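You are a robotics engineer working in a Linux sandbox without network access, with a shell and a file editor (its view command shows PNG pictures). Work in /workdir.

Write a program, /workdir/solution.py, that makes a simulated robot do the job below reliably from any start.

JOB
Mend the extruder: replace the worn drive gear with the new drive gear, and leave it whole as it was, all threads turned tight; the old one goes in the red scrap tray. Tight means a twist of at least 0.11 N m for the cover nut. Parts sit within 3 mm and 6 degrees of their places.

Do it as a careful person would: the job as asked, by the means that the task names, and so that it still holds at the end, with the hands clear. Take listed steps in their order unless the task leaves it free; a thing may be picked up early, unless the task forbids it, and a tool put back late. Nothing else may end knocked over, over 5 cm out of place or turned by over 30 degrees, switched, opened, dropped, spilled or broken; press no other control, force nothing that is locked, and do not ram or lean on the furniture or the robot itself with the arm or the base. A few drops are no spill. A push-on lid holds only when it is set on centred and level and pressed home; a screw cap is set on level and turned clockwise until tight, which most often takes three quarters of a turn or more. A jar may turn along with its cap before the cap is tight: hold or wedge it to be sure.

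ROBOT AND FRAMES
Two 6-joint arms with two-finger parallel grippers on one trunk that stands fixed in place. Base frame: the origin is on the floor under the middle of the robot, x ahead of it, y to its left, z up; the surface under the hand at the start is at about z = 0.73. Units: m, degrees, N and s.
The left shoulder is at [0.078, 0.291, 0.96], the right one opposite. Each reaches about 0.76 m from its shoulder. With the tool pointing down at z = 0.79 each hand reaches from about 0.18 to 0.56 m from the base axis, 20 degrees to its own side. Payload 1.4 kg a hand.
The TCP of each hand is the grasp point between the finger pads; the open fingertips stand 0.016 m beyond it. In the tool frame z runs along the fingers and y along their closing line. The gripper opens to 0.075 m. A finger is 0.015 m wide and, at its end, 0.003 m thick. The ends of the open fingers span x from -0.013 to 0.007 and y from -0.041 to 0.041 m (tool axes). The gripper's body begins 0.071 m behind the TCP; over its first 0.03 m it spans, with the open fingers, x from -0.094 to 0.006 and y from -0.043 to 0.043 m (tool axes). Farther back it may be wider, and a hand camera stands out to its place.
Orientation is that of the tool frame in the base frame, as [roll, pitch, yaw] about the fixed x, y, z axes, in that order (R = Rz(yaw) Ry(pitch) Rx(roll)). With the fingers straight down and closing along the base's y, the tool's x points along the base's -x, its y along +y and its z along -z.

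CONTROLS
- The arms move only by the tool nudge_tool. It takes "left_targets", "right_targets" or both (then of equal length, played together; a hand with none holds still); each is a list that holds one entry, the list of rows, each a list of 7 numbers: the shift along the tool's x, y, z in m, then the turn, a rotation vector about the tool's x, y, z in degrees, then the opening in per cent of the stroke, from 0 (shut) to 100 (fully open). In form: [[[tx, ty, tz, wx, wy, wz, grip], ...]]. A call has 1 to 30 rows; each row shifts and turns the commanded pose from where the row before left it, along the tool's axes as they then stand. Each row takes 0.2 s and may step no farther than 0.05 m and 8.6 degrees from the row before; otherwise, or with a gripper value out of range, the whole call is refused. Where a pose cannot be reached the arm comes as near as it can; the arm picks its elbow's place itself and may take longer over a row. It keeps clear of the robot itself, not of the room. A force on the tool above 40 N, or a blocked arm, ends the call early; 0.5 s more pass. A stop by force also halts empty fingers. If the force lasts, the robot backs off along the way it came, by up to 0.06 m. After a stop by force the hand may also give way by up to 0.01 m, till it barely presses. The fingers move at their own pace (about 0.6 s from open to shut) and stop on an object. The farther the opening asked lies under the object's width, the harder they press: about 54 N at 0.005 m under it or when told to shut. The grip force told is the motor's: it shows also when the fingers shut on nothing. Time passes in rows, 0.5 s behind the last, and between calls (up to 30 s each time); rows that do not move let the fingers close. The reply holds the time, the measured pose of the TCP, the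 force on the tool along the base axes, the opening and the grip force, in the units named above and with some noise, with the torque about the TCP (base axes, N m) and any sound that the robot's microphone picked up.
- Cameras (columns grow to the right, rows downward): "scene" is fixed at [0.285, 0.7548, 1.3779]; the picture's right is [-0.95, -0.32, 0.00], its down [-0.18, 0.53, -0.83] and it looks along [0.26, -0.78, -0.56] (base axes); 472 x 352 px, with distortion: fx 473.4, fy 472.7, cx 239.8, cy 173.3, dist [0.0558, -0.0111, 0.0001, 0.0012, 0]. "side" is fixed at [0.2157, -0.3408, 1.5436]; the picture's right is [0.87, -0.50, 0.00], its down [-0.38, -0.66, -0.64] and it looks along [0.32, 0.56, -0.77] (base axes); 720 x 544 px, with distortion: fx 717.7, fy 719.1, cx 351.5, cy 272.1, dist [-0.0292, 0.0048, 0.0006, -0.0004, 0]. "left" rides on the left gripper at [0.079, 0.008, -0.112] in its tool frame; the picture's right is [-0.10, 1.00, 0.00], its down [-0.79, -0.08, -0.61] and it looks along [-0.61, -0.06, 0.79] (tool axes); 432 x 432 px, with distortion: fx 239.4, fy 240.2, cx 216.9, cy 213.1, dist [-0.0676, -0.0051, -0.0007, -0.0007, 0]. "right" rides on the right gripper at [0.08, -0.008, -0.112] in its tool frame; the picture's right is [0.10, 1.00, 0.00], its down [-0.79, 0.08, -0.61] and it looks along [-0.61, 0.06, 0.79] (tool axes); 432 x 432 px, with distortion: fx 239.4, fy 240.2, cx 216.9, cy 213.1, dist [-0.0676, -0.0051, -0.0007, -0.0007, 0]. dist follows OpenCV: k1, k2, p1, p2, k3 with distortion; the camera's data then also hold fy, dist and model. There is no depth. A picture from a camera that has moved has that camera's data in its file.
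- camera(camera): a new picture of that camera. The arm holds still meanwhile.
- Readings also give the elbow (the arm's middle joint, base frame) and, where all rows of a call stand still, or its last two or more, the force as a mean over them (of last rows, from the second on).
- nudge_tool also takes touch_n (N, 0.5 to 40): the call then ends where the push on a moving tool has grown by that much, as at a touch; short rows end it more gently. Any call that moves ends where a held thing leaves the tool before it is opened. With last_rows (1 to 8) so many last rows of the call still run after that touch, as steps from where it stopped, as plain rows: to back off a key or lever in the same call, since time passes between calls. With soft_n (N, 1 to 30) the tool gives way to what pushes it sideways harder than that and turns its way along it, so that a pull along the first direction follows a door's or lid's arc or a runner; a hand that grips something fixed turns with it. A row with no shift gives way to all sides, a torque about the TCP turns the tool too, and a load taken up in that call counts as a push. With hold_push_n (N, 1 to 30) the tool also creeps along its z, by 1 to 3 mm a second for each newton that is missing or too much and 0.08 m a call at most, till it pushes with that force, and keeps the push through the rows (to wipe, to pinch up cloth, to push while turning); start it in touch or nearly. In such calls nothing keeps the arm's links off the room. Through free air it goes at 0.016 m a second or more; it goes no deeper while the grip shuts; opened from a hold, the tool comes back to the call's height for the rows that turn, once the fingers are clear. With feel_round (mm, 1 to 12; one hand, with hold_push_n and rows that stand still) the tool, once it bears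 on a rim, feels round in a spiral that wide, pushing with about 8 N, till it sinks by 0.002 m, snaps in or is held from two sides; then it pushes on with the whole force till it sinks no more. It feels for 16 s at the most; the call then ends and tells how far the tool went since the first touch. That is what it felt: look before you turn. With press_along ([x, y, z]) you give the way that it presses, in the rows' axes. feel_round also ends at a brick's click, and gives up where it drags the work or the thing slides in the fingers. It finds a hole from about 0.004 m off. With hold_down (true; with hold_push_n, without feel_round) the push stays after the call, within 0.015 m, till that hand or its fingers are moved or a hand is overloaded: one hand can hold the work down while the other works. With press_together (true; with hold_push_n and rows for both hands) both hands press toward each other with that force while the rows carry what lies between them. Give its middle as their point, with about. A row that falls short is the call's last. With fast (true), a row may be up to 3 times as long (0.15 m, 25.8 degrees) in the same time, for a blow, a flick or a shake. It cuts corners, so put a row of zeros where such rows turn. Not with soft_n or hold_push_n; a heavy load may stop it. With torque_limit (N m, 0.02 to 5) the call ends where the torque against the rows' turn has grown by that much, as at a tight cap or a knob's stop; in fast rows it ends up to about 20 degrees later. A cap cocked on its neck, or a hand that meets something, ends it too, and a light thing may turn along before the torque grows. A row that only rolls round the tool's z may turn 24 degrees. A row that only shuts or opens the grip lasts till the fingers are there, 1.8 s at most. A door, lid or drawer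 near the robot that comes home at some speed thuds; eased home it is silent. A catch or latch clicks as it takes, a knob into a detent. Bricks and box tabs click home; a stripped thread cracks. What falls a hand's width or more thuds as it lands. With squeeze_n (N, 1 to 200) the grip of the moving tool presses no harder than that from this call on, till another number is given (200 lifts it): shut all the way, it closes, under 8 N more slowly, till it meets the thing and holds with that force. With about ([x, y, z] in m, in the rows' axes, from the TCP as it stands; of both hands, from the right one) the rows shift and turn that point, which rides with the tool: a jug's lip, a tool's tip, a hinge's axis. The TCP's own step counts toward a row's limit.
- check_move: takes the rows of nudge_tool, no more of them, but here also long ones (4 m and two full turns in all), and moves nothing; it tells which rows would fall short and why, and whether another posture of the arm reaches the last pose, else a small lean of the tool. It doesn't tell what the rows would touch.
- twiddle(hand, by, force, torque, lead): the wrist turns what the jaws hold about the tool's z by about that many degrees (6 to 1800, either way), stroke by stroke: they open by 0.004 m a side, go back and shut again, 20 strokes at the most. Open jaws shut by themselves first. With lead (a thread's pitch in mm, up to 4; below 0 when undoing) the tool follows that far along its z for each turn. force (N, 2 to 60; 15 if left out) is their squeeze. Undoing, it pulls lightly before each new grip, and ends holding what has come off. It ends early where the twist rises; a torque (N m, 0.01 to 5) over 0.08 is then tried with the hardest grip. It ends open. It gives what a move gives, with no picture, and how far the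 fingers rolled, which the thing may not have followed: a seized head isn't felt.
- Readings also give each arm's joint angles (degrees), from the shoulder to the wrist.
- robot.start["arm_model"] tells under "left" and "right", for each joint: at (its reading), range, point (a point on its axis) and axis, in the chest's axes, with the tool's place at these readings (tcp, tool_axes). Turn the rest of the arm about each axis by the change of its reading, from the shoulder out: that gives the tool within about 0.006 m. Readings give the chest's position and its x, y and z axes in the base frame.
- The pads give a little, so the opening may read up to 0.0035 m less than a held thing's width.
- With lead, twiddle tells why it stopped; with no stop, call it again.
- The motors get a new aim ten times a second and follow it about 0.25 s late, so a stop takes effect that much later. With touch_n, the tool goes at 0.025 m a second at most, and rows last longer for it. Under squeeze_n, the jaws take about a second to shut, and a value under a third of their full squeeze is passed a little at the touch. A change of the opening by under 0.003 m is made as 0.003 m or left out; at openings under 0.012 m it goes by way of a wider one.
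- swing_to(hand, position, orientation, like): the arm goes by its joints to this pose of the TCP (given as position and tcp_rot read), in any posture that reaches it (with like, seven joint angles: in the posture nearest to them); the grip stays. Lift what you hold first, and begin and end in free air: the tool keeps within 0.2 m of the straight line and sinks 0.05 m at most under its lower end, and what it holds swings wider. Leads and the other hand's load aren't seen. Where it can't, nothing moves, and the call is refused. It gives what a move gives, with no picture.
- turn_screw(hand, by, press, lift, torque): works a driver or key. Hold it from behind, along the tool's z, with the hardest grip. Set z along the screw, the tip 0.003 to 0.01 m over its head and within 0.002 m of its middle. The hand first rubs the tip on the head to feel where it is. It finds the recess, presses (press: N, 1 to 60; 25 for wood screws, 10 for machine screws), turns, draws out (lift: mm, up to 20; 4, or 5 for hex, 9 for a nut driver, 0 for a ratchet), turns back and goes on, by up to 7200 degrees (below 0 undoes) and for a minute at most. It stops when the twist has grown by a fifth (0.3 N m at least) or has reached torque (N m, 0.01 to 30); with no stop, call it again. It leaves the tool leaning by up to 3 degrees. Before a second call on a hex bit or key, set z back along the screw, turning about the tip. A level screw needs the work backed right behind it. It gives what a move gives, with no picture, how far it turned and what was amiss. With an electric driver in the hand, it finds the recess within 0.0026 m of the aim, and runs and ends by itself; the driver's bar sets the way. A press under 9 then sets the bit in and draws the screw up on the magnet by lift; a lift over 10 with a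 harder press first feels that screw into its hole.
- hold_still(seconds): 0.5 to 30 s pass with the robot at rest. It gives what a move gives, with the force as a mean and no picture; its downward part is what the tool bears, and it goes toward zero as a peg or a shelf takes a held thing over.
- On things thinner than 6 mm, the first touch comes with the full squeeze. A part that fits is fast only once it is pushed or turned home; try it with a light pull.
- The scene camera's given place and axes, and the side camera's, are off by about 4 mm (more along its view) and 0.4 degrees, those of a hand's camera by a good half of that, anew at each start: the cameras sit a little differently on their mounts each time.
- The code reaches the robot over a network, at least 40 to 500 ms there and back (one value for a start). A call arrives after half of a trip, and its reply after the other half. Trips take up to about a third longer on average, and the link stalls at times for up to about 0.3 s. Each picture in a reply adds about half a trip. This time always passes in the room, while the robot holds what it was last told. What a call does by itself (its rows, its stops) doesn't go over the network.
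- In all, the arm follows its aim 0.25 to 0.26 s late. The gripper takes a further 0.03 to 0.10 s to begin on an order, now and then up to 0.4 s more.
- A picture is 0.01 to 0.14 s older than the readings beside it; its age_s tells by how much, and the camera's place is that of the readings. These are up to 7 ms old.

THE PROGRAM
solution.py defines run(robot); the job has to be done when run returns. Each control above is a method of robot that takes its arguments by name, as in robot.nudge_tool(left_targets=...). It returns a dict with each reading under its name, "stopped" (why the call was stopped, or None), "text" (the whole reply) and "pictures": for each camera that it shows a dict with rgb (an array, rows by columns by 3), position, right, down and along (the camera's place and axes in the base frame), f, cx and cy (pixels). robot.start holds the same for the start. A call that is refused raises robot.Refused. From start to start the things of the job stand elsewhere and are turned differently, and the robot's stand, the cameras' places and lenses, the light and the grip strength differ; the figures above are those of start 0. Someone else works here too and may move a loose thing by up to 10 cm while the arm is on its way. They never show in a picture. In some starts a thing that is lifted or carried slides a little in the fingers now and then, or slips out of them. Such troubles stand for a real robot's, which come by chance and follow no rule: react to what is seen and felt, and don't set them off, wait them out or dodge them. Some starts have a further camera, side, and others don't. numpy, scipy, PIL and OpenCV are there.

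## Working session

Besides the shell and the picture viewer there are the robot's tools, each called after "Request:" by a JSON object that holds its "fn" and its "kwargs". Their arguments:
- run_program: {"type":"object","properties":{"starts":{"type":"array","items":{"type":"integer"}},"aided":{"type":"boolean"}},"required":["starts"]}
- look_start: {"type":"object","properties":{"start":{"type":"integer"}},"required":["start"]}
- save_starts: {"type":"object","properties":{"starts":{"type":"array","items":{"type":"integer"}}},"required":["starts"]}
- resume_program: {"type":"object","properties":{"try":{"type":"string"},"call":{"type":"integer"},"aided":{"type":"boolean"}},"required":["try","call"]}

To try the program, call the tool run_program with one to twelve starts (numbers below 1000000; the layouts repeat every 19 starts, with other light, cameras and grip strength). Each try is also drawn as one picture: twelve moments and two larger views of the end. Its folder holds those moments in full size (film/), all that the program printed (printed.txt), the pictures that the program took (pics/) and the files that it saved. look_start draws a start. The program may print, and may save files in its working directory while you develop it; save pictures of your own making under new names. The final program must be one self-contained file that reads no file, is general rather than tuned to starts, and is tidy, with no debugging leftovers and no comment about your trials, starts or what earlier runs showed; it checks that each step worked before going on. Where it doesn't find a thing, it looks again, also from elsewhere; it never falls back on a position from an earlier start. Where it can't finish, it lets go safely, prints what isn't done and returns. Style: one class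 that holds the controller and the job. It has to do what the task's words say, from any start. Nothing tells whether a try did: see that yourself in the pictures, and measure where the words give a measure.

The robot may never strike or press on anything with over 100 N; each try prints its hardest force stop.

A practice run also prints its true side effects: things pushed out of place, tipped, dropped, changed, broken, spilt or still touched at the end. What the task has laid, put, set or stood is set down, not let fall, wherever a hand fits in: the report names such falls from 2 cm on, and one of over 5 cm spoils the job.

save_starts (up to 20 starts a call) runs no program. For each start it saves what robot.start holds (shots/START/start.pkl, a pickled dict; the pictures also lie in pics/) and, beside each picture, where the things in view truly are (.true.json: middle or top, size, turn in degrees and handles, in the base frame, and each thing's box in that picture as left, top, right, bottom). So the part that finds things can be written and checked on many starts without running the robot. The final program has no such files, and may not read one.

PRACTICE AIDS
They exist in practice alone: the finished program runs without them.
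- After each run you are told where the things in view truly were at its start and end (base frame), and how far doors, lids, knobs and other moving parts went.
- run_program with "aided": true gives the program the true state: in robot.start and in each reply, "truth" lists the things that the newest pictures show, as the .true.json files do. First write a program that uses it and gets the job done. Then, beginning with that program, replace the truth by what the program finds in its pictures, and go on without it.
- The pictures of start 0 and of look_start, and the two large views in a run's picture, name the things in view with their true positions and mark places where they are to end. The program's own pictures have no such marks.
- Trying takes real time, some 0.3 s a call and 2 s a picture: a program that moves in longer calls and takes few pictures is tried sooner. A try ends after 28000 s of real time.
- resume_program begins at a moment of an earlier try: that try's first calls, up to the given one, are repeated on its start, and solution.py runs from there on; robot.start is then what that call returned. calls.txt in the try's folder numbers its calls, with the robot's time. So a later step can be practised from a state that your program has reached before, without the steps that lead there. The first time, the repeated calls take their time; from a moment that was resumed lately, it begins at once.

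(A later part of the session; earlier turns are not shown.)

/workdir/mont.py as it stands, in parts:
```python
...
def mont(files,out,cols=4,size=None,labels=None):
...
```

```bash
cd /workdir; sed -n 520,1030p mender.py
```

```text
    # ------------------------------------------------------------------ finding things

    @staticmethod
    def colour_mask(picture, colour):
        hue, saturation, value = cv2.split(cv2.cvtColor(cv2.GaussianBlur(picture['rgb'].astype(np.float32) / 255, (0, 0), 0.6), cv2.COLOR_RGB2HSV))
        low, high, least = COLOURS[colour]
        return ((hue - low) % 360 < high - low) & (saturation > least) & (value > 0.12)

    def blobs(self, picture, colour, height):
        """Patches of a colour, laid on a level plane: their middle, their area as seen face on, and their pixels."""
        count, labels, stats, middles = cv2.connectedComponentsWithStats(self.colour_mask(picture, colour).astype(np.uint8))
        for k in range(1, count):
            if stats[k, 4] >= 4:
                middle = self.on_plane(picture, middles[k], height)[0]
                depth = carry(inv(picture['eye']), middle)
                area = stats[k, 4] * (depth[2] / picture['f']) ** 2 * depth[2] / np.linalg.norm(depth)
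                yield middle, area, np.argwhere(labels == k)[:, ::-1]

    def in_reach(self, point):
        return np.hypot(*(point[:2] - self.arm.points[0, :2])) < 720 and 150 < point[0] < 680

    def spot_extruder(self, picture):
        """Guesses of the extruder's pose, best first: a blue wheel in the middle of an orange bar."""
        height = TABLE_IN_BASE - TABLE_Z
        orange = self.colour_mask(picture, 'orange').astype(np.float32)
        grid = np.array([(x, y, 8) for x in range(-40, 41, 4) for y in range(-60, 61, 4)], float)
        bar = (np.abs(grid[:, :2]) < (22, 45)).all(1)
        guesses = []
        for middle, area, _ in self.blobs(picture, 'blue', height + 19):
            if 350 < area < 1500 and self.in_reach(middle):
                poses = [shift(*middle[:2], height) @ spin(yaw) for yaw in range(-90, 90, 3)]
                pixels = self.project(picture, np.array([carry(inv(picture['eye']) @ pose, grid) for pose in poses])).astype(np.float32)
                seen = cv2.remap(orange, pixels[..., 0], pixels[..., 1], cv2.INTER_LINEAR)
                scores = seen[:, bar].mean(1) - 2 * seen[:, ~bar].mean(1)
                guesses.append((scores.max(), poses[scores.argmax()]))
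        return [pose for score, pose in sorted(guesses, key=lambda guess: -guess[0]) if score > 0.1]

    def seated(self, pose):
        """The parts that sit on the extruder, as things in the way of the view."""
        return [(pose @ part.seat, [drum(0, 0, 0, 14 + THREAD_LENGTH / 2, 11.5)] if part in self.nuts else part.shapes[:1])
                for part in self.parts if part.place == 'seat']

    def measure_extruder(self, picture, reach, freedom):
        """The extruder's pose in the camera's frame and the fit's quality. The cover has play, so the body counts."""
        expected = inv(picture['eye']) @ self.extruder
        things = picture['hand'] + picture['load']
        body = BODY + self.path_shapes
        if self.cover.place != 'seat':
            shapes = body + [drum(0, 0, -17, -1, 7.4) for part in (self.gear, self.worn) if part.place == 'seat']
            pose = self.slide_to_match(picture, expected, shapes, things, reach)
            return self.fit(picture, pose, shapes, things, freedom, expected)
        pose = self.slide_to_match(picture, expected, COVER + BODY[:1], things + self.seated(expected)[2:], reach)
        pose, quality = self.fit(picture, pose, COVER + BODY[:1], things + self.seated(pose)[2:], freedom, expected)
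        if self.path_shapes:
            pose = self.fit(picture, pose, body, things + self.seated(pose), (0.5, 0.5, 0.03, 0.03, 0.03, 0.5), None, (2.5, 2, 2), 1)[0]
        return pose, quality

    def look(self):
        """Takes a picture, and sets the joint offsets by where it shows the extruder."""
        for reach, freedom in ((12, (2, 2, 2, 0.7, 0.7, 1)), (30, (10, 10, 10, 2, 2, 4))):
            picture = self.snap()
            pose, quality = self.measure_extruder(picture, reach, freedom)
            if quality > 0.4:
                picture['eye'] = self.extruder @ inv(pose)
                self.offsets = self.ik(picture['eye'] @ inv(self.mount)) - picture['joints']
                return picture
        raise RuntimeError('the extruder is not where it was')

    def align(self, target, tolerance=0.7, tries=4):
        """Looks and corrects till the tool is at target(). Returns the last picture."""
        for attempt in range(tries):
            picture = self.look()
            error = gap(self.tool(), target())
            if attempt == tries - 1 or np.hypot(*error[:2]) < tolerance and abs(error[2]) < 2.5 * tolerance:
                return picture
            self.settle(target())

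    def floor_at(self, point):
        """The height of the board, or of the table beside it."""
        on_board = (np.abs(carry(inv(self.extruder), point) - BOARD[1]) < BOARD[2])[:2].all()
        return self.extruder[2, 3] + (BOARD_Z if on_board else TABLE_Z)

    def spot_tray(self, picture):
        """Updates the tray's outline on the board. False where it isn't seen."""
        floor = self.extruder[2, 3] + BOARD_Z
        patches = [(area, pixels) for middle, area, pixels in self.blobs(picture, 'red', floor + 11) if area > 300 and self.in_reach(middle)]
        if sum(area for area, _ in patches) < 3000:
            return False
        hull = cv2.convexHull(np.vstack([pixels for _, pixels in patches]).astype(np.float32))
        rim, foot = (self.on_plane(picture, hull, floor + z)[:, :2].astype(np.float32) for z in (22, 0))
        area, outline = cv2.intersectConvexConvex(cv2.convexHull(rim), cv2.convexHull(foot))
        if not 4500 < area < 11000:
            return False
        middle, size, yaw = cv2.minAreaRect(outline)
        self.tray = SimpleNamespace(pose=shift(*middle, floor) @ spin(yaw), shape=box((0, 0, 11), (*size, 22)))
        return True

    def spot_part(self, picture, part):
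        """Places where patches of the part's colour lie about, nearest to where it was first."""
        size = np.prod(2 * part.shapes[0][2][1:])
        places = []
        for middle, area, _ in self.blobs(picture, part.colour, self.extruder[2, 3] + BOARD_Z + 5):
            point = carry(inv(picture['eye']), middle)[None]
            beside = not self.hidden([(inv(picture['eye']) @ self.extruder, [BULK])], point, 4)[0]
            if 0.2 * size < area < (9 if part is self.cover else 3.5) * size and self.in_reach(middle) and beside:
                places.append((area, shift(*middle[:2], self.floor_at(middle))))
        return [pose for _, pose in sorted(places, key=lambda place: abs(np.log(place[0] / size)))]

    def measure_loose(self, picture, part, reach, lift):
        """Updates the pose of a part that stands free; lift is how well its height is known. False where it isn't there."""
        expected = inv(picture['eye']) @ part.pose
        pose = self.slide_to_match(picture, expected, part.shapes, picture['hand'], reach)
        middle = self.project(picture, carry(pose, part.shapes[0][1]))
        place = self.on_plane(picture, middle, carry(part.pose, part.shapes[0][1])[2])[0]
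        expected = inv(picture['eye']) @ frame(part.pose[:3, :3], (*place[:2], part.pose[2, 3]))
        pose, part.quality = self.fit_part(picture, expected, part, picture['hand'], (10, 10, lift, 0.3, 0.3, 20))
        if part.quality > 0.55:
            part.pose = level(picture['eye'] @ pose)
        return part.quality > 0.55

    # ------------------------------------------------------------------ planning

    def clearance(self, pose, width, but=None):
        """How near the hand and its line of sight come to the things on the table, 15 mm at most."""
        pairs = [(a, b) for corners in self.finger_corners(width) for a, b in zip(corners[:4], corners[4:])] + [(self.mount[:3, 3], np.zeros(3))]
        fingers = np.vstack([np.linspace(a, b, 7) for a, b in pairs])
        cube = np.array([(x, y, z) for x in np.linspace(-1, 1, 5) for y in np.linspace(-1, 1, 5) for z in (-1, 0, 0.76)])
        housings = carry(pose, np.vstack([middle + cube * half for _, middle, half in (PALM, CAMERA)]))
        points = np.vstack([carry(pose, fingers), housings])
        things = [(self.extruder, BULK)] + [(p.pose, p.shapes[0]) for p in self.parts if p.place == 'loose' and p.pose is not None and p is not but]
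        things += [(self.tray.pose, self.tray.shape)] if self.tray and but is not self.tray else []
        least = min(15, housings[:, 2].min() - self.extruder[2, 3] - BOARD_Z)
        for place, (_, middle, half) in things:
            least = min(least, (np.abs(carry(inv(place), points) - middle) - half).max(1).min())
        return least

    def plan_grasp(self, point, width, but=None, yaws=None, leans=(20, 26, 32, 38)):
        """The tool's pose at a grasp point on the table: in reach, clear of the rest, and leaning as little as may be."""
        natural = self.heading(point[:2] - self.arm.points[0, :2])
        yaws = natural + np.arange(-90, 91, 15) if yaws is None else yaws
        options = []
        for lean in leans:
            for yaw in yaws:
                pose = shift(*point) @ hand(yaw, lean)
                room = self.clearance(pose, width, but)
                if room > 1:
                    options.append((abs(lean - leans[0]) + abs((yaw - natural + 180) % 360 - 180) / 15 - 1.5 * room, pose))
        for _, pose in sorted(options, key=lambda option: option[0]):
            if self.reaches(pose, 16) and self.reaches(up(60) @ pose, 10):
                return pose
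        return None

    def stroke_range(self, nut):
        """The widest span of the hand's yaw that the arm reaches at a nut."""
        point = up(nut.hold) @ frame(place=(self.extruder @ nut.seat)[:3, 3])
        low = high = 5 * round(self.heading(point[:2, 3] - self.arm.points[0, :2]) / 5)
        while high - low < 165:
            wider = low - 5 * self.reaches(point @ hand(low - 5), 26), high + 5 * self.reaches(point @ hand(high + 5), 26)
            if wider == (low, high):
                break
            low, high = wider
        if high - low < 60:
            raise RuntimeError(f'the {nut.name} is out of reach')
        return low, high

    def seat_yaw(self, part):
        """The hand's yaw for work at a part's seat, in the extruder's frame."""
        for yaw in part.yaws:
            if all(self.reaches(self.extruder @ part.seat @ up(part.hold + z) @ hand(yaw), 14) for z in (0, 50)):
                return yaw
        raise RuntimeError(f'the seat of the {part.name} is out of reach')

    def choose_spots(self, picture):
        """Picks a clear, even spot for each part that comes off. The steel nuts show best on a coloured ground."""
        image = cv2.medianBlur(picture['rgb'], 7).astype(np.float32)
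        disc = np.array([(x, y, 0) for x in np.arange(-1, 1.01, 0.125) for y in np.arange(-1, 1.01, 0.125) if x * x + y * y <= 1])
        things = picture['hand'] + [(inv(picture['eye']) @ self.extruder, [BULK])]
        taken = [(self.extruder[:3, 3], 62)] + [(self.tray.pose[:3, 3], 64)] * bool(self.tray)
        taken += [(place[:3, 3], 30) for place in self.spot_part(picture, self.gear)]
        for part, radius in ((self.cover, 56), (self.nuts[0], 30), (self.nuts[1], 30), (self.wheel, 34)):
            options = []
            for x in range(-220, 41, 15):
                for y in range(-120, 261, 15):
                    point = self.extruder[:3, 3] + (x, y, 0)
                    point[2] = self.floor_at(point)
                    room = min(np.hypot(*(point - other)[:2]) - size - radius for other, size in taken)
                    if room < 0 or any(self.floor_at(point + edge) != point[2] for edge in np.array([(1, 0, 0), (-1, 0, 0), (0, 1, 0), (0, -1, 0)]) * (radius + 10)):
                        continue
                    points = carry(inv(picture['eye']), point + disc * radius)
                    pixels = self.project(picture, points).astype(np.float32)
                    seen = (pixels > 2).all(1) & (pixels < np.array(image.shape[1::-1]) - 3).all(1) & ~self.hidden(things, points, 3)
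                    if seen.mean() > 0.9:
                        colours = cv2.remap(image, pixels[None, :, 0], pixels[None, :, 1], cv2.INTER_LINEAR)[0][seen]
                        usual = np.median(colours, 0)
                        uneven = np.abs(colours - usual).max() / usual.max()
                        grey = max(0, 0.3 - np.ptp(usual) / usual.max()) * (part in self.nuts)
                        options.append((np.hypot(x, y) + 600 * max(0, uneven - 0.25) + 500 * grey - min(room, 15), point))
            for _, point in sorted(options, key=lambda option: option[0]):
                if self.plan_grasp(point + (0, 0, part.hold), part.width + 16, leans=(20,)) is not None:
                    part.spot = point
                    taken.append((point, radius))
                    break
            else:
                raise RuntimeError(f'no free place for the {part.name}')

    # ------------------------------------------------------------------ handling

    def close_on(self, part, pose):
        """Shuts the fingers on a part that stands at pose. False, and open again, where they don't meet it."""
        opening = self.opening
        self.send([part.width - 7])
        if not self.grips(part):
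            self.send([opening])
            return False
        part.held = inv(self.tool()) @ pose
        part.held[1, 3] = 0
        part.place, part.trust, self.holding = 'hand', 0, part
        return True

    def let_go(self, place, opening=14):
        """Opens the fingers where they are, and rises clear."""
        part, self.holding, pose = self.holding, None, self.tool()
        part.place, part.pose, part.offsets = place, level(pose @ part.held), self.offsets.copy()
        self.send([self.order(pose), part.width + opening] + [self.order(up(z) @ pose) for z in (4, 9, 15, 22, 30)])

    def set_down(self, pose):
        """Lowers the held part from over the tool's pose till the ground bears it."""
        for depth in (3, 7, 11, 15):
            self.glide(up(-depth) @ pose, 2.5)
            if self.tool()[2, 3] - pose[2, 3] + depth > 2.5:
                return
        raise RuntimeError(f'no ground under the {self.holding.name}')

    def upright(self, part, pose, yaw):
        """The tool's pose that puts the held part at pose; a round part is turned to give the hand that yaw."""
        tool = inv(part.held)
        extra = yaw - yaw_of(tool)
        return pose @ spin(180 * round(extra / 180) if part is self.cover else extra) @ tool

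    def park(self, part):
        grasp = self.plan_grasp(part.spot + (0, 0, part.hold), part.width + 16, leans=(20,))
        if grasp is None:
            raise RuntimeError(f'no free place for the {part.name}')
        pose = self.upright(part, shift(*part.spot) @ spin(yaw_of(grasp)), 0)
        self.offsets = self.usual_offsets.copy()
        self.travel(up(12) @ pose)
        self.snap()
        self.set_down(pose)
        self.let_go('loose')

    def fetch(self, part):
        """Picks a loose part up."""
        known = part.offsets is not None
        self.offsets = (part.offsets if known else self.usual_offsets).copy()
        lift = 0.1 if known else 3
        yaws = yaw_of(part.pose) + np.array([0, 180]) if part is self.cover else None
        grasp = self.plan_grasp(carry(part.pose, (0, 0, part.hold)), part.width + 18, part, yaws)
        if grasp is None:
            raise RuntimeError(f'the {part.name} is out of reach')
        approach = inv(frame(place=part.pose[:3, 3])) @ grasp
        self.travel(up(28) @ grasp, part.width + 18)
        for attempt in range(5):
            if not self.measure_loose(self.snap(), part, 24 if attempt == 0 else 8, lift):
                raise RuntimeError(f'the {part.name} is not where it was')
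            grasp = frame(place=part.pose[:3, 3]) @ approach
            error = gap(self.tool(), grasp)
            if np.hypot(*error[:2]) < 1.5 and abs(error[2]) < 1.5:
                break
            self.settle(grasp)
        if not self.close_on(part, part.pose):
            raise RuntimeError(f'the fingers missed the {part.name}')
        self.holding = None
        if self.measure_loose(self.snap(), part, 5, lift):
            part.held, part.trust = inv(self.tool()) @ part.pose, 3 if known else 1
        self.holding = part

    def grasp_at_seat(self, part, yaw):
        """Brings the open fingers round a part that sits on the extruder."""
        grasp = self.extruder @ part.seat @ up(part.hold) @ hand(yaw)
        self.travel(up(24) @ grasp, part.width + 13)
        self.look()
        self.settle(grasp)
        self.align(lambda: grasp, 1.0)

    def rise_of(self, part):
        """Where the held part is, from its seat."""
        return (inv(self.extruder @ part.seat) @ self.tool() @ part.held)[:3, 3]

    def pull(self, part, height):
        """Draws the held part up lightly. Where it holds fast, and the extruder comes along, it goes back: False."""
        offsets, start, before = self.offsets.copy(), self.tool(), self.rise_of(part)[2]
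        self.glide(up(height) @ start)
        self.look()
        if self.rise_of(part)[2] - before > 0.45 * height:
            return True
        self.offsets = offsets
        self.glide(start)
        return False

    def strokes(self, nut, start, end, heights, **options):
        """Turns a nut from one yaw to the other, once for each of its heights. Ends with the fingers shut on it."""
        axis = frame(place=(self.extruder @ nut.seat)[:3, 3])
        count = int(np.ceil(abs(end - start) / 22))
        self.holding, nut.place = None, 'seat'
        for height in heights:
            arc = [self.order(axis @ up(nut.hold + height) @ hand(yaw)) for yaw in np.linspace(start, end, count + 1)]
            back = [] if abs(yaw_of(self.tool()) - start) < 10 else [nut.width + 10] + self.line(self.aim['left'], arc[-1], 99)[:0] + arc[-2::-1]
            done = self.send(back + [nut.width - 5.5] + arc[1:], **options)
            if not self.grips(nut):
                raise RuntimeError(f'the fingers lost the {nut.name}')
            if not done:
                return False
        return True

    def unscrew(self, nut):
        low, high = self.stroke_range(nut)
        self.grasp_at_seat(nut, low - yaw_of(self.extruder))
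        self.send([nut.width - 9])
        turned = np.arange(0, THREAD_TURN + 200, high - low)
        heights = np.minimum(turned / THREAD_TURN, 1) * THREAD_LENGTH
        for _ in range(4):
            self.strokes(nut, low, high, heights)
            self.look()
            if self.close_on(nut, self.extruder @ nut.seat @ up(THREAD_LENGTH)) and self.pull(nut, 9):
                return
            heights = [THREAD_LENGTH] * 4
        raise RuntimeError(f'the {nut.name} does not come off')

    def lift_off(self, part):
        """Takes a part off its pin and holds it clear of the extruder."""
        if part in self.nuts:
            self.unscrew(part)
        else:
            self.grasp_at_seat(part, self.seat_yaw(part))
            if not self.close_on(part, self.extruder @ part.seat):
                raise RuntimeError(f'the fingers missed the {part.name}')
            part.place, self.holding = 'seat', None
            self.look()
            part.held, part.trust = inv(self.tool()) @ self.extruder @ part.seat, 3
            part.place, self.holding = 'hand', part
            if part is self.wheel and not any(self.pull(part, height) for height in (16, 20, 20)):
                raise RuntimeError('the feed wheel does not come off')
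        clear = part.entry - part.seat[2, 3] + 7 - self.rise_of(part)[2]
        if clear > 2:
            self.glide(up(clear) @ self.tool(), 2.5)

    def insert(self, part, yaw):
        """Sets the held part on its pin. Returns the tool's pose for a given rise of the part over its seat."""
        entry = part.entry - part.seat[2, 3]
        sunk = THREAD_LENGTH if part in self.nuts else entry - 7

        def at(rise):
            return self.upright(part, self.extruder @ part.seat @ up(rise), yaw)

        self.travel(at(entry + 22))
        self.look()
        for attempt in range(6):
            self.settle(at(entry + 5))
            self.align(lambda: at(entry + 5), 0.5)
            self.glide(at(sunk), 1.2, 1.5 if part in self.nuts else 0)
            for search in (False, True):
                if search:
                    angles = np.arange(22) * 0.9
                    radii = np.minimum(angles * 0.5, 1) * (2 + 0.4 * attempt) * np.minimum(1, (angles[-1] - angles) / 8)
                    self.send([self.order(shift(r * np.cos(a), r * np.sin(a), 0) @ at(entry - 1), 2, 0.5 * (-1) ** k)
                               for k, (a, r) in enumerate(zip(angles, radii))] + self.shaken(at(entry - 1), 2, 4, 0.5))
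                picture = self.look()
                place = self.rise_of(part)
                if (np.hypot(*place[:2]) < 1.7 and place[2] < sunk + 1.3) if part in self.nuts else place[2] < entry - 2.5:
                    return at
            ray = carry(self.extruder @ part.seat, place) - picture['eye'][:3, 3]
            correction = ray / ray[2] * np.clip(entry - place[2], -2.5, 2.5) * 0.7
            part.held = inv(self.tool()) @ frame(place=correction) @ self.tool() @ part.held
            part.trust = 6
            self.glide(at(entry + 5))
        raise RuntimeError(f'the {part.name} does not go on its pin')

    def tighten(self, nut, low):
        """Turns on in small steps with the hardest grip. True once the twist reads tight twice running."""
        axis = frame(place=(self.extruder @ nut.seat)[:3, 3])
        self.send([0])
        pose, readings = self.tool(), []
        for yaw in np.arange(6, yaw_of(pose) - low, 6):
            self.send([self.order(axis @ spin(-yaw) @ inv(axis) @ pose)] * 3)
            readings.append(self.last['left_moment'][2])
            if len(readings) > 1 and min(readings[-2:]) > TIGHT - 0.04 and readings[-1] > TIGHT:
                return True
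        return False

    def screw_on(self, nut):
        low, high = self.stroke_range(nut)
        axis = frame(place=(self.extruder @ nut.seat)[:3, 3])
        for _ in range(4):
            self.insert(nut, high - yaw_of(self.extruder))
            start = self.tool()
            self.send([self.order(axis @ spin(-yaw) @ inv(axis) @ start, 2) for yaw in np.linspace(0, high - low, 22)])
            self.look()
            if not self.pull(nut, 6):
                break
        else:
            raise RuntimeError(f'the {nut.name} does not take the thread')
        turned = high - low
        while turned < 1.6 * THREAD_TURN:
            height = max(0, 1 - turned / THREAD_TURN) * THREAD_LENGTH
            free = self.strokes(nut, high, low, [height], **({'torque_limit': 0.2} if turned > 0.7 * THREAD_TURN else {}))
            turned += high - yaw_of(self.tool())
            if not free and self.tighten(nut, low):
                nut.held, self.holding = inv(self.tool()) @ self.extruder @ nut.seat, nut
                return self.let_go('seat', 10)
        raise RuntimeError(f'the {nut.name} does not get tight')

    # ------------------------------------------------------------------ the job

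    def survey(self, _):
        """Finds the extruder, learns the arm's offsets from several views of it, and looks over the table."""
        self.park_right_arm()
        guesses = self.spot_extruder(self.snap(self.robot.start['pictures']['left']))
        if not guesses:
            raise RuntimeError('no extruder in sight')
        self.extruder = guess = guesses[0]
        natural = self.heading(guess[:2, 3] - self.arm.points[0, :2])
        views = []

        def misses(x):
            extruder = frame(place=x[6:9]) @ guess @ spin(np.degrees(x[9]))
            errors = [gap(self.fk(joints + x[:6]), extruder @ tool) / [1, 1, 1, 0.01, 0.01, 0.01] for joints, tool in views]
            return np.r_[np.ravel(errors), x / np.r_[[0.04] * 6, 20, 20, 4, 0.1]]

        for height, yaw, lean in ((95, 0, 20), (60, -55, 20), (60, 55, 20), (60, 0, 34)):
            self.travel(frame(place=self.extruder[:3, 3]) @ up(height) @ hand(natural + yaw, lean), 75)
            picture = self.snap()
            if not views:
                self.extruder = guess = (self.spot_extruder(picture) or [guess])[0]
            pose, quality = self.measure_extruder(picture, 24, (15, 15, 15, 3, 3, 5))
            if quality > 0.5:
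                views.append((picture['joints'], inv(pose) @ inv(self.mount)))
                x = least_squares(misses, np.zeros(10), x_scale=[0.01] * 6 + [1, 1, 1, 0.01]).x
                self.offsets, self.extruder = x[:6], frame(place=x[6:9]) @ guess @ spin(np.degrees(x[9]))
        if len(views) < 2:
            raise RuntimeError('the extruder is not seen well')
        self.usual_offsets = self.offsets.copy()
        self.travel(frame(place=self.extruder[:3, 3]) @ shift(-190, 20, 170) @ hand(0, -5))
        picture = self.snap()
        self.spot_tray(picture)
        self.gear.pose = (self.spot_part(picture, self.gear) or [None])[0]
        self.choose_spots(picture)

    def take_off(self, part):
        self.lift_off(part)
        self.park(part)

    def scrap(self, part):
        self.offsets = self.usual_offsets.copy()
        self.travel(self.extruder @ up(50) @ hand(self.seat_yaw(part) / 2), 75)
        picture, fits = self.snap(), []
        for half_turn in (np.eye(4), spin(180)):
            self.path_shapes = [(kind, carry(half_turn, middle), half) for kind, middle, half in FILAMENT_PATH]
            fits.append((self.measure_extruder(picture, 14, (3, 3, 3, 1, 1, 2))[1], self.path_shapes))
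        self.path_shapes = max(fits, key=lambda fit: fit[0])[1]
        self.lift_off(part)
        self.offsets = self.usual_offsets.copy()
        for height in (55, 25):
            pose = self.plan_drop(part)
            self.travel(up(height) @ pose)
            self.spot_tray(self.snap())
        pose = self.plan_drop(part)
        self.settle(up(10) @ pose)
        self.set_down(pose)
        self.let_go('tray', 8)

    def plan_drop(self, part):
        """The tool's pose for setting the held part down in the tray, on the tray's near side."""
        slack = np.maximum(self.tray.shape[2][:2] - 33, 0)
        near = np.clip(carry(inv(self.tray.pose), self.arm.points[0])[:2], -slack, slack)
        pose = self.plan_grasp(carry(self.tray.pose, (*near, 4 + part.hold)), part.width + 8, self.tray, leans=(20, 25, 30, 35, 40, 45))
        if pose is None:
            raise RuntimeError('the tray is out of reach')
        return pose

    def put_on(self, part):
        self.fetch(part)
        self.offsets = self.usual_offsets.copy()
        if part in self.nuts:
            return self.screw_on(part)
        at = self.insert(part, self.seat_yaw(part))
        if part is self.wheel:
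            pose = self.tool()
            self.send([self.order(pose, push) for push in np.r_[np.linspace(2, 28, 14), 28, 28]])
            pose = self.tool()
            self.send([self.order(pose, push) for push in np.linspace(28, 0, 6)])
        else:
            self.glide(at(0), 2, 1.5)
        self.look()
        if self.rise_of(part)[2] > 2:
            raise RuntimeError(f'the {part.name} is not home')
        self.let_go('seat', 10)

    def run(self):
        try:
            while self.steps:
                name, part = self.steps[0]
                getattr(self, name)(part)
                self.steps.pop(0)
            self.travel(self.extruder @ shift(-60, 0, 110) @ hand(0), 75)
            print('The extruder is mended.')
        except (RuntimeError, LookupError, self.robot.Refused) as trouble:
            print(f'Stopped: {trouble}. Not done:', '; '.join(f"{name} {part.name if part else ''}" for name, part in self.steps))


def run(robot):
    ExtruderRepair(robot).run()
```

```bash
cd /workdir; cat t13.py; echo ------; cat devj.py; echo -----; cat off.py; echo ----; cat show.py; echo; cat mont.py; ls runs; ls shots/0 shots/0/pics; df -h . | tail -1
```

```text
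from off import *
from devj import COVER,PLATE
# top faces rectified, to see the ribs' profile
def rect(p,T,c,z,R=17):
    X,Y=np.meshgrid(np.arange(-R,R,.1),np.arange(R,-R,-.1));P=np.stack([X+c[0],Y+c[1],X*0+z],-1)*MM
    u=C.project(p,carry(T,P)).astype(np.float32);return cv2.remap(p['rgb'],u[...,0],u[...,1],cv2.INTER_CUBIC)
ims=[]
def add(im,rs):
    im=(255*(im/255.)**.7).astype(np.uint8)
    for r in rs:
        for a in np.arange(0,6.28,.1): cv2.circle(im,(int(170+r*10*np.cos(a)),int(170+r*10*np.sin(a))),0,(0,255,0))
    ims.append(Image.fromarray(im))
for p in pics('016_start0')[1:3]: add(rect(p,p['fit'],(0,-35),26.5),(10,11.5))
for run,ks,c,z,rs in(('007_start0',(3,),(0,35),22,(10,11.5)),('006_start0',(0,2),(0,0),25,(13.5,15))):
    ps=[p for p in pics(run) if 'fit' in p]
    for k in ks:
        p=ps[min(k,len(ps)-1)];add(rect(p,p['fit'],c,z),rs)
mont(ims,'/tmp/a.png',5)
------
import pickle,os,sys,time,glob
import numpy as np
from core import *
np.set_printoptions(precision=2,suppress=True,linewidth=200)
class Tap:
    "counts and logs the calls"
    def __init__(s,robot): s.r=robot;s.n=0;s.log=[];s.start=robot.start;s.Refused=robot.Refused
    def __getattr__(s,k):
        f=getattr(s.r,k)
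        def g(**kw):
            r=f(**kw);s.n+=1;s.log.append((s.n,k,kw,r));return r
        return g
def make(cls,robot,resume=None):
    t=Tap(robot)
    if resume is None: return cls(t)
    j=cls.__new__(cls);st=pickle.load(open(resume,'rb'));j.__dict__.update(st);j.robot=t;t.n=st['_n'];j.last=robot.start if 'clock' in robot.start else st['last'];return j
def mark(j,name):
    st={k:v for k,v in j.__dict__.items() if k!='robot'};st['_n']=j.robot.n;pickle.dump(st,open(f'ck_{name}.pkl','wb'));print('MARK',name,'call',j.robot.n)
def say(j,tag='',h='left',ref=None):
    r=j.last;T=inv(j.E if ref is None else ref)@j.true(h)
    print(j.robot.n,'t%.0f'%r['clock'],tag,'p',np.round(T[:3,3]*1e3,1),'lag',np.round((j.read(h)-j.aim[h])[:3,3]*1e3,1),np.round(np.degrees(unturn(j.read(h)[:3,:3]@j.aim[h][:3,:3].T)),1),'F',r[h+'_ft_force'],'M',r[h+'_moment'],'w',r[h+'_width'],r[h+'_gripper_force'],r['stopped'] or '',[l for l in r['text'].split('\n') if not l.startswith(('left_','right_','chest','clock','left joints','right joints','truth'))] or '')
def truth(r,*names):
    for t in r.get('truth',[]):
        if any(n in t['name'] for n in names) and 'centre' in t: print('     T',t['name'],t['centre'],t['yaw'],t['tilt'])
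def dump(j): pickle.dump(j.robot.log,open('log.pkl','wb'))
COVER=[box((0,0,4),(44,90,8))]
PLATE=[box((0,0,-21),(45.5,89.5,8))]
NUTS=[cyl(0,35,10,22,11.3),cyl(0,-35,10,22,11.3)]
WHEEL=[cyl(0,0,12,25,14.7)]

BODY=[box((0,0,-20),(46.8,88.5,6)),cyl(0,0,-17,21,2.5),cyl(0,-16.5,-11,-5.1,6.7)]+[x for k in(-1,1) for x in(cyl(0,35*k,-17,0,6.95),cyl(0,35*k,0,13.6,2.5),box((k*19.9,-13.6,-10),(8,10,14)),box((k*28.3,-13.6,-9),(8.8,5.4,5.4)))]
GEAR=[cyl(0,0,-17,-1,7.4)]
def thing(r,name): return [t for t in r['truth'] if t['name']==name]
def forward(j,run,call):
    "brings the commanded pose of a checkpoint up to a later call of its run"
    for n,k,kw,r in pickle.load(open(f'/workdir/runs/{run}/log.pkl','rb')):
        if j.robot.n<n<=call and k=='nudge_tool':
            j.last=r
            for h in('left','right'):
                for row in kw.get(h+'_targets',[[]])[0]:
                    j.aim[h]=j.aim[h]@frame(turn(np.radians(row[3:6])),np.round(row[:3],4));j.open[h]=row[6]
                if h+'_targets' in kw and r['stopped']: j.aim[h]=j.read(h)
    j.robot.n=call
def heard(j): return [l for l in j.last['text'].split('\n') if 'heard' in l]
-----
import pickle,numpy as np,cv2
from core import *
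from PIL import Image,ImageDraw
from mont import mont
np.set_printoptions(precision=2,suppress=True,linewidth=200)
C=Core.__new__(Core)
def pics(run):
    out=[]
    for n,k,kw,r in pickle.load(open(f'runs/{run}/log.pkl','rb')):
        if k=='camera':
            p=r['pictures'][kw['camera']];p['n']=n;p['truth']=r.get('truth');out.append(p)
    return out
def draw(p,items,crop=None,z=4,half=(60,50),rot=True,step=.001,gamma=.7):
    "items: (T,shapes,others,colour)"
    U=[]
    for T,sh,ot,col in items:
        P,D,K=C.samples(T,sh,ot,step);U.append((C.project(p,carry(T,P)),col))
    if crop is None:
        c=np.median(U[0][0],0);crop=[int(c[0]-half[0]),int(c[1]-half[1]),int(c[0]+half[0]),int(c[1]+half[1])]
    im=Image.fromarray((255*(p['rgb']/255.)**gamma).astype(np.uint8)).crop(crop);im=im.resize((int(im.width*z),int(im.height*z)),Image.BICUBIC);d=ImageDraw.Draw(im)
    for u,col in U:
        for x,y in (u+.5-crop[:2])*z: d.ellipse([x-.7,y-.7,x+.7,y+.7],fill=col)
    return im.rotate(180) if rot else im
def bundle(ps,Ts,model,x0,sig,iters=(3,2,2,2,1.5),others=None,step=.001):
    "fits model parameters (dict, mm) and the poses together"
    names=list(x0);x=np.array([x0[k] for k in names],float);xs=x.copy();L=np.array([1/sig.get(k,3.)**2 for k in names]);Ts=list(Ts)
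    for reach in iters:
        n=len(names);H=np.zeros((n+6*len(ps),)*2);g=np.zeros(len(H));tot=0;cnt=0
        for i,(p,T) in enumerate(zip(ps,Ts)):
            sh=model(dict(zip(names,x)));P,D,K=C.samples(T,sh,p['own']+(others[i] if others else []),step)
            m,nn,w,ok=C.seek(p,p['rgb'].astype(np.float32),T,P,D,reach);w=w*ok
            cen=np.array([s[1] for s in sh])[K];hal=np.array([s[2] for s in sh])[K];rel=(P-cen)/hal
            def f(xx,d):
                s2=model(dict(zip(names,xx)));Q=np.array([s[1] for s in s2])[K]+rel*np.array([s[2] for s in s2])[K]
                return ((C.project(p,carry(bump(T,d),Q))-m)*nn).sum(1)
            r=f(x,np.zeros(6));J=np.zeros((len(r),len(H)))
            for a in range(n): J[:,a]=(f(x+np.eye(n)[a]*1e-3,np.zeros(6))-r)*1e3
            for a in range(6): J[:,n+6*i+a]=(f(x,np.eye(6)[a]*1e-6)-r)*1e6
            c=max(.5,reach*.3);W=w/(1+(r/c)**2)**2/c**2;H+=J.T@(J*W[:,None]);g+=J.T@(W*r);tot+=((np.abs(r)<.8)&(w>0)).sum();cnt+=ok.sum()
        H[:n,:n]+=np.diag(L);g[:n]+=L*(x-xs);H[n:,n:]+=np.diag(np.tile([1e4]*3+[400]*3,len(ps)))
        d=-np.linalg.solve(H,g);x=x+d[:n];Ts=[bump(T,d[n+6*i:n+6*i+6]) for i,T in enumerate(Ts)]
    sd=np.sqrt(np.diag(np.linalg.inv(H))[:n])
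    print('inliers %.2f'%(tot/cnt),' '.join('%s=%.2f(%.2f)'%a for a in zip(names,x,sd)))
    return dict(zip(names,x)),Ts
----
import sys,glob
from PIL import Image
from mont import mont
run=sys.argv[1];sel=sys.argv[2] if len(sys.argv)>2 else ':'
b=eval(sys.argv[3]) if len(sys.argv)>3 else (125,90,305,250);z=float(sys.argv[4]) if len(sys.argv)>4 else 2.6
f=[x for x in sorted(glob.glob(f'runs/{run}/pics/*.png')) if '/000_' not in x]
f=eval(f'f[{sel}]') if ':' in sel else [f[int(i)] for i in sel.split(',')]
sz=(int((b[2]-b[0])*z),int((b[3]-b[1])*z))
mont([Image.open(x).crop(b).rotate(180) for x in f],'/tmp/a.png',min(len(f),1900//sz[0]),sz,[x.split('/')[-1] for x in f])

import sys
from PIL import Image, ImageDraw
def mont(files,out,cols=4,size=None,labels=None):
    ims=[Image.open(f).convert('RGB') if isinstance(f,str) else f for f in files]
    if size: ims=[i.resize(size,Image.LANCZOS) for i in ims]
    w=max(i.width for i in ims);h=max(i.height for i in ims)
    M=Image.new('RGB',(w*cols,h*((len(ims)+cols-1)//cols)))
    d=ImageDraw.Draw(M)
    for k,i in enumerate(ims):
        M.paste(i,((k%cols)*w,(k//cols)*h))
        if labels: d.text(((k%cols)*w+3,(k//cols)*h+3),str(labels[k]),fill=(255,255,0),stroke_width=1,stroke_fill=(0,0,0))
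    M.save(out)
002_start0
003_start0
004_start0
005_start0
005_start7
006_start0
007_start0
008_start0
009_start0
010_start0
011_start0
012_start0
013_start0
014_start0
015_start0
016_start0
017_start0
018_start0
019_start0
020_start0
021_start0
022_start0
023_start0
024_start0
shots/0:
pics
start.pkl

shots/0/pics:
000_left.json
000_left.png
000_left.true.json
000_right.json
000_right.png
000_right.true.json
000_scene.json
000_scene.png
000_scene.true.json
000_side.json
000_side.png
000_side.true.json
/dev/vda        252G  1.8G   80G   3% /
```

```bash
cd /workdir; cat shots/1/pics/000_left.true.json | head -c 2500; echo; python3 - <<'E'
from mont import mont
import glob
mont([f'shots/{k}/pics/000_left.png' for k in range(19)],'/tmp/a.png',5,(380,380),list(range(19)))
E
```

```text
{"time_s": 0.0, "things": [{"name": "new drive gear", "centre": [0.443, -0.023, 0.747], "size": [0.015, 0.015, 0.016], "yaw": 61.0, "tilt": 0, "foot_top_z": [0.739, 0.755], "box": [62, 181, 75, 193]}, {"name": "extruder cover", "centre": [0.525, 0.18, 0.804], "size": [0.09, 0.044, 0.008], "yaw": -90.0, "tilt": 0, "foot_top_z": [0.8, 0.808], "box": [159, 232, 216, 255]}, {"name": "cover nut", "centre": [0.525, 0.215, 0.815], "size": [0.023, 0.023, 0.014], "yaw": -90.0, "tilt": 0, "foot_top_z": [0.808, 0.822], "box": [202, 242, 217, 256]}, {"name": "cover nut", "centre": [0.525, 0.145, 0.815], "size": [0.023, 0.023, 0.014], "yaw": -90.0, "tilt": 0, "foot_top_z": [0.808, 0.822], "box": [159, 244, 174, 257]}, {"name": "feed wheel", "centre": [0.525, 0.18, 0.819], "size": [0.03, 0.03, 0.013], "yaw": -90.0, "tilt": 0, "foot_top_z": [0.812, 0.825], "box": [178, 241, 197, 260]}, {"name": "red scrap tray", "top": [0.548, 0.059, 0.743], "size": [0.09, 0.07], "yaw": 156.0}, {"name": "extruder body",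 "centre": [0.525, 0.18, 0.78], "size": [0.09, 0.066, 0.083], "yaw": -90.0, "tilt": 0, "foot_top_z": [0.739, 0.822], "box": [162, 212, 216, 233]}, {"name": "printer repair board", "centre": [0.535, 0.18, 0.741], "size": [0.56, 0.24, 0.023], "yaw": -90.0, "tilt": 0, "foot_top_z": [0.73, 0.753], "box": [25, 162, 357, 265]}, {"name": "scrap tray", "centre": [0.548, 0.059, 0.75], "size": [0.1, 0.08, 0.022], "yaw": 156.0, "tilt": 0, "foot_top_z": [0.739, 0.761], "box": [106, 205, 133, 240]}]}
```

View /tmp/a.png

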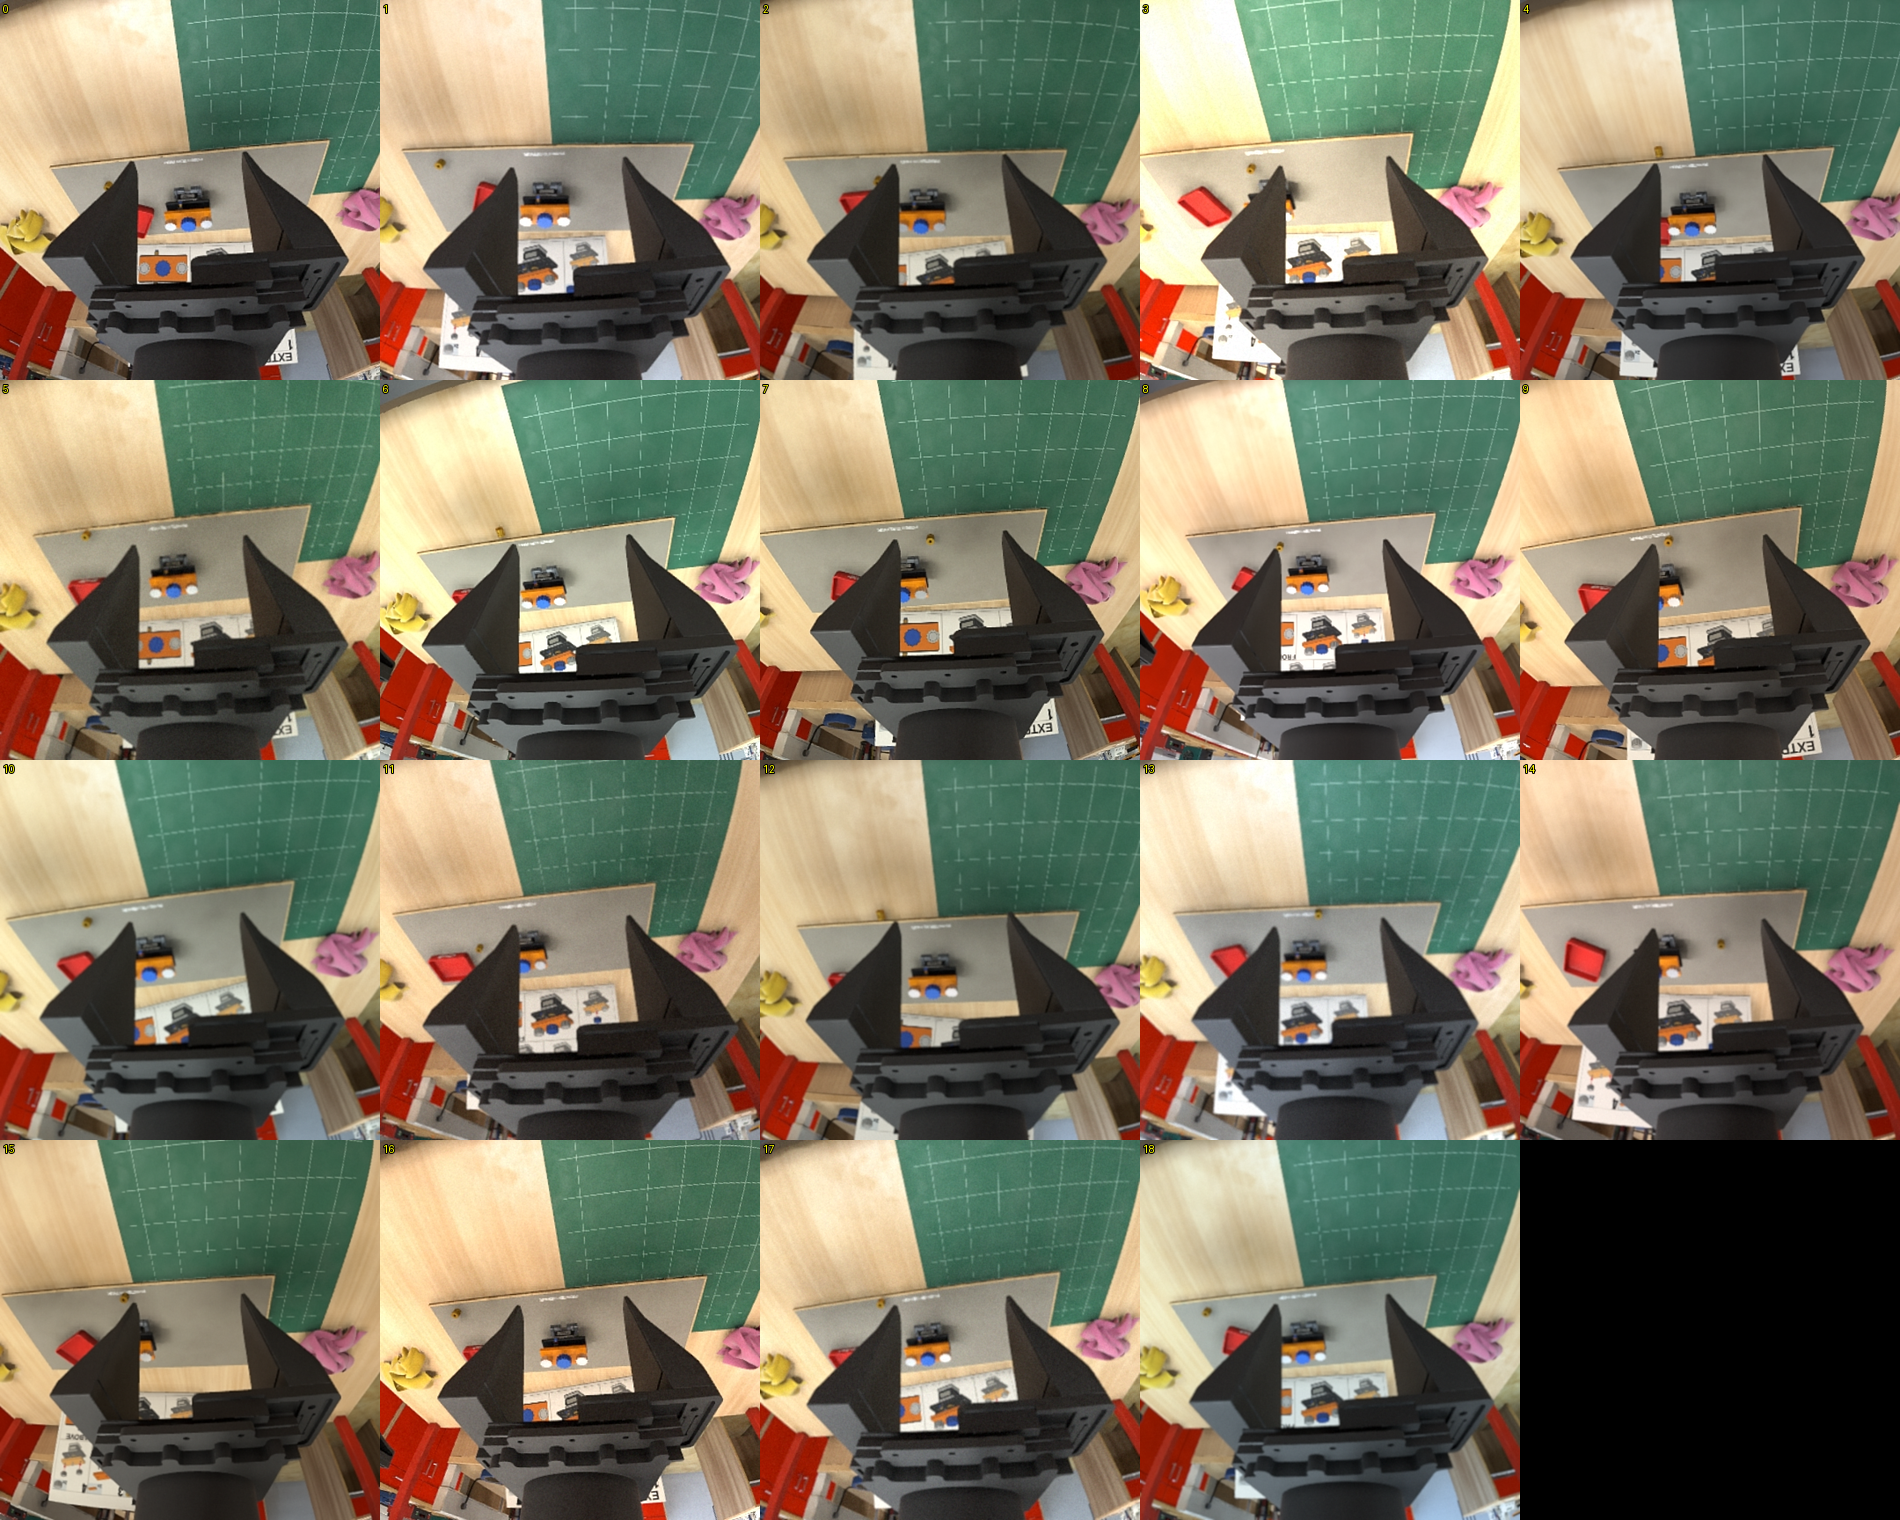

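```bash
cd /workdir; python3 - <<'E'
from mont import mont
import glob
mont([f'shots/{k}/pics/000_scene.png' for k in range(19)],'/tmp/a.png',4,None,list(range(19)))
E
```

```text
(no output)
```

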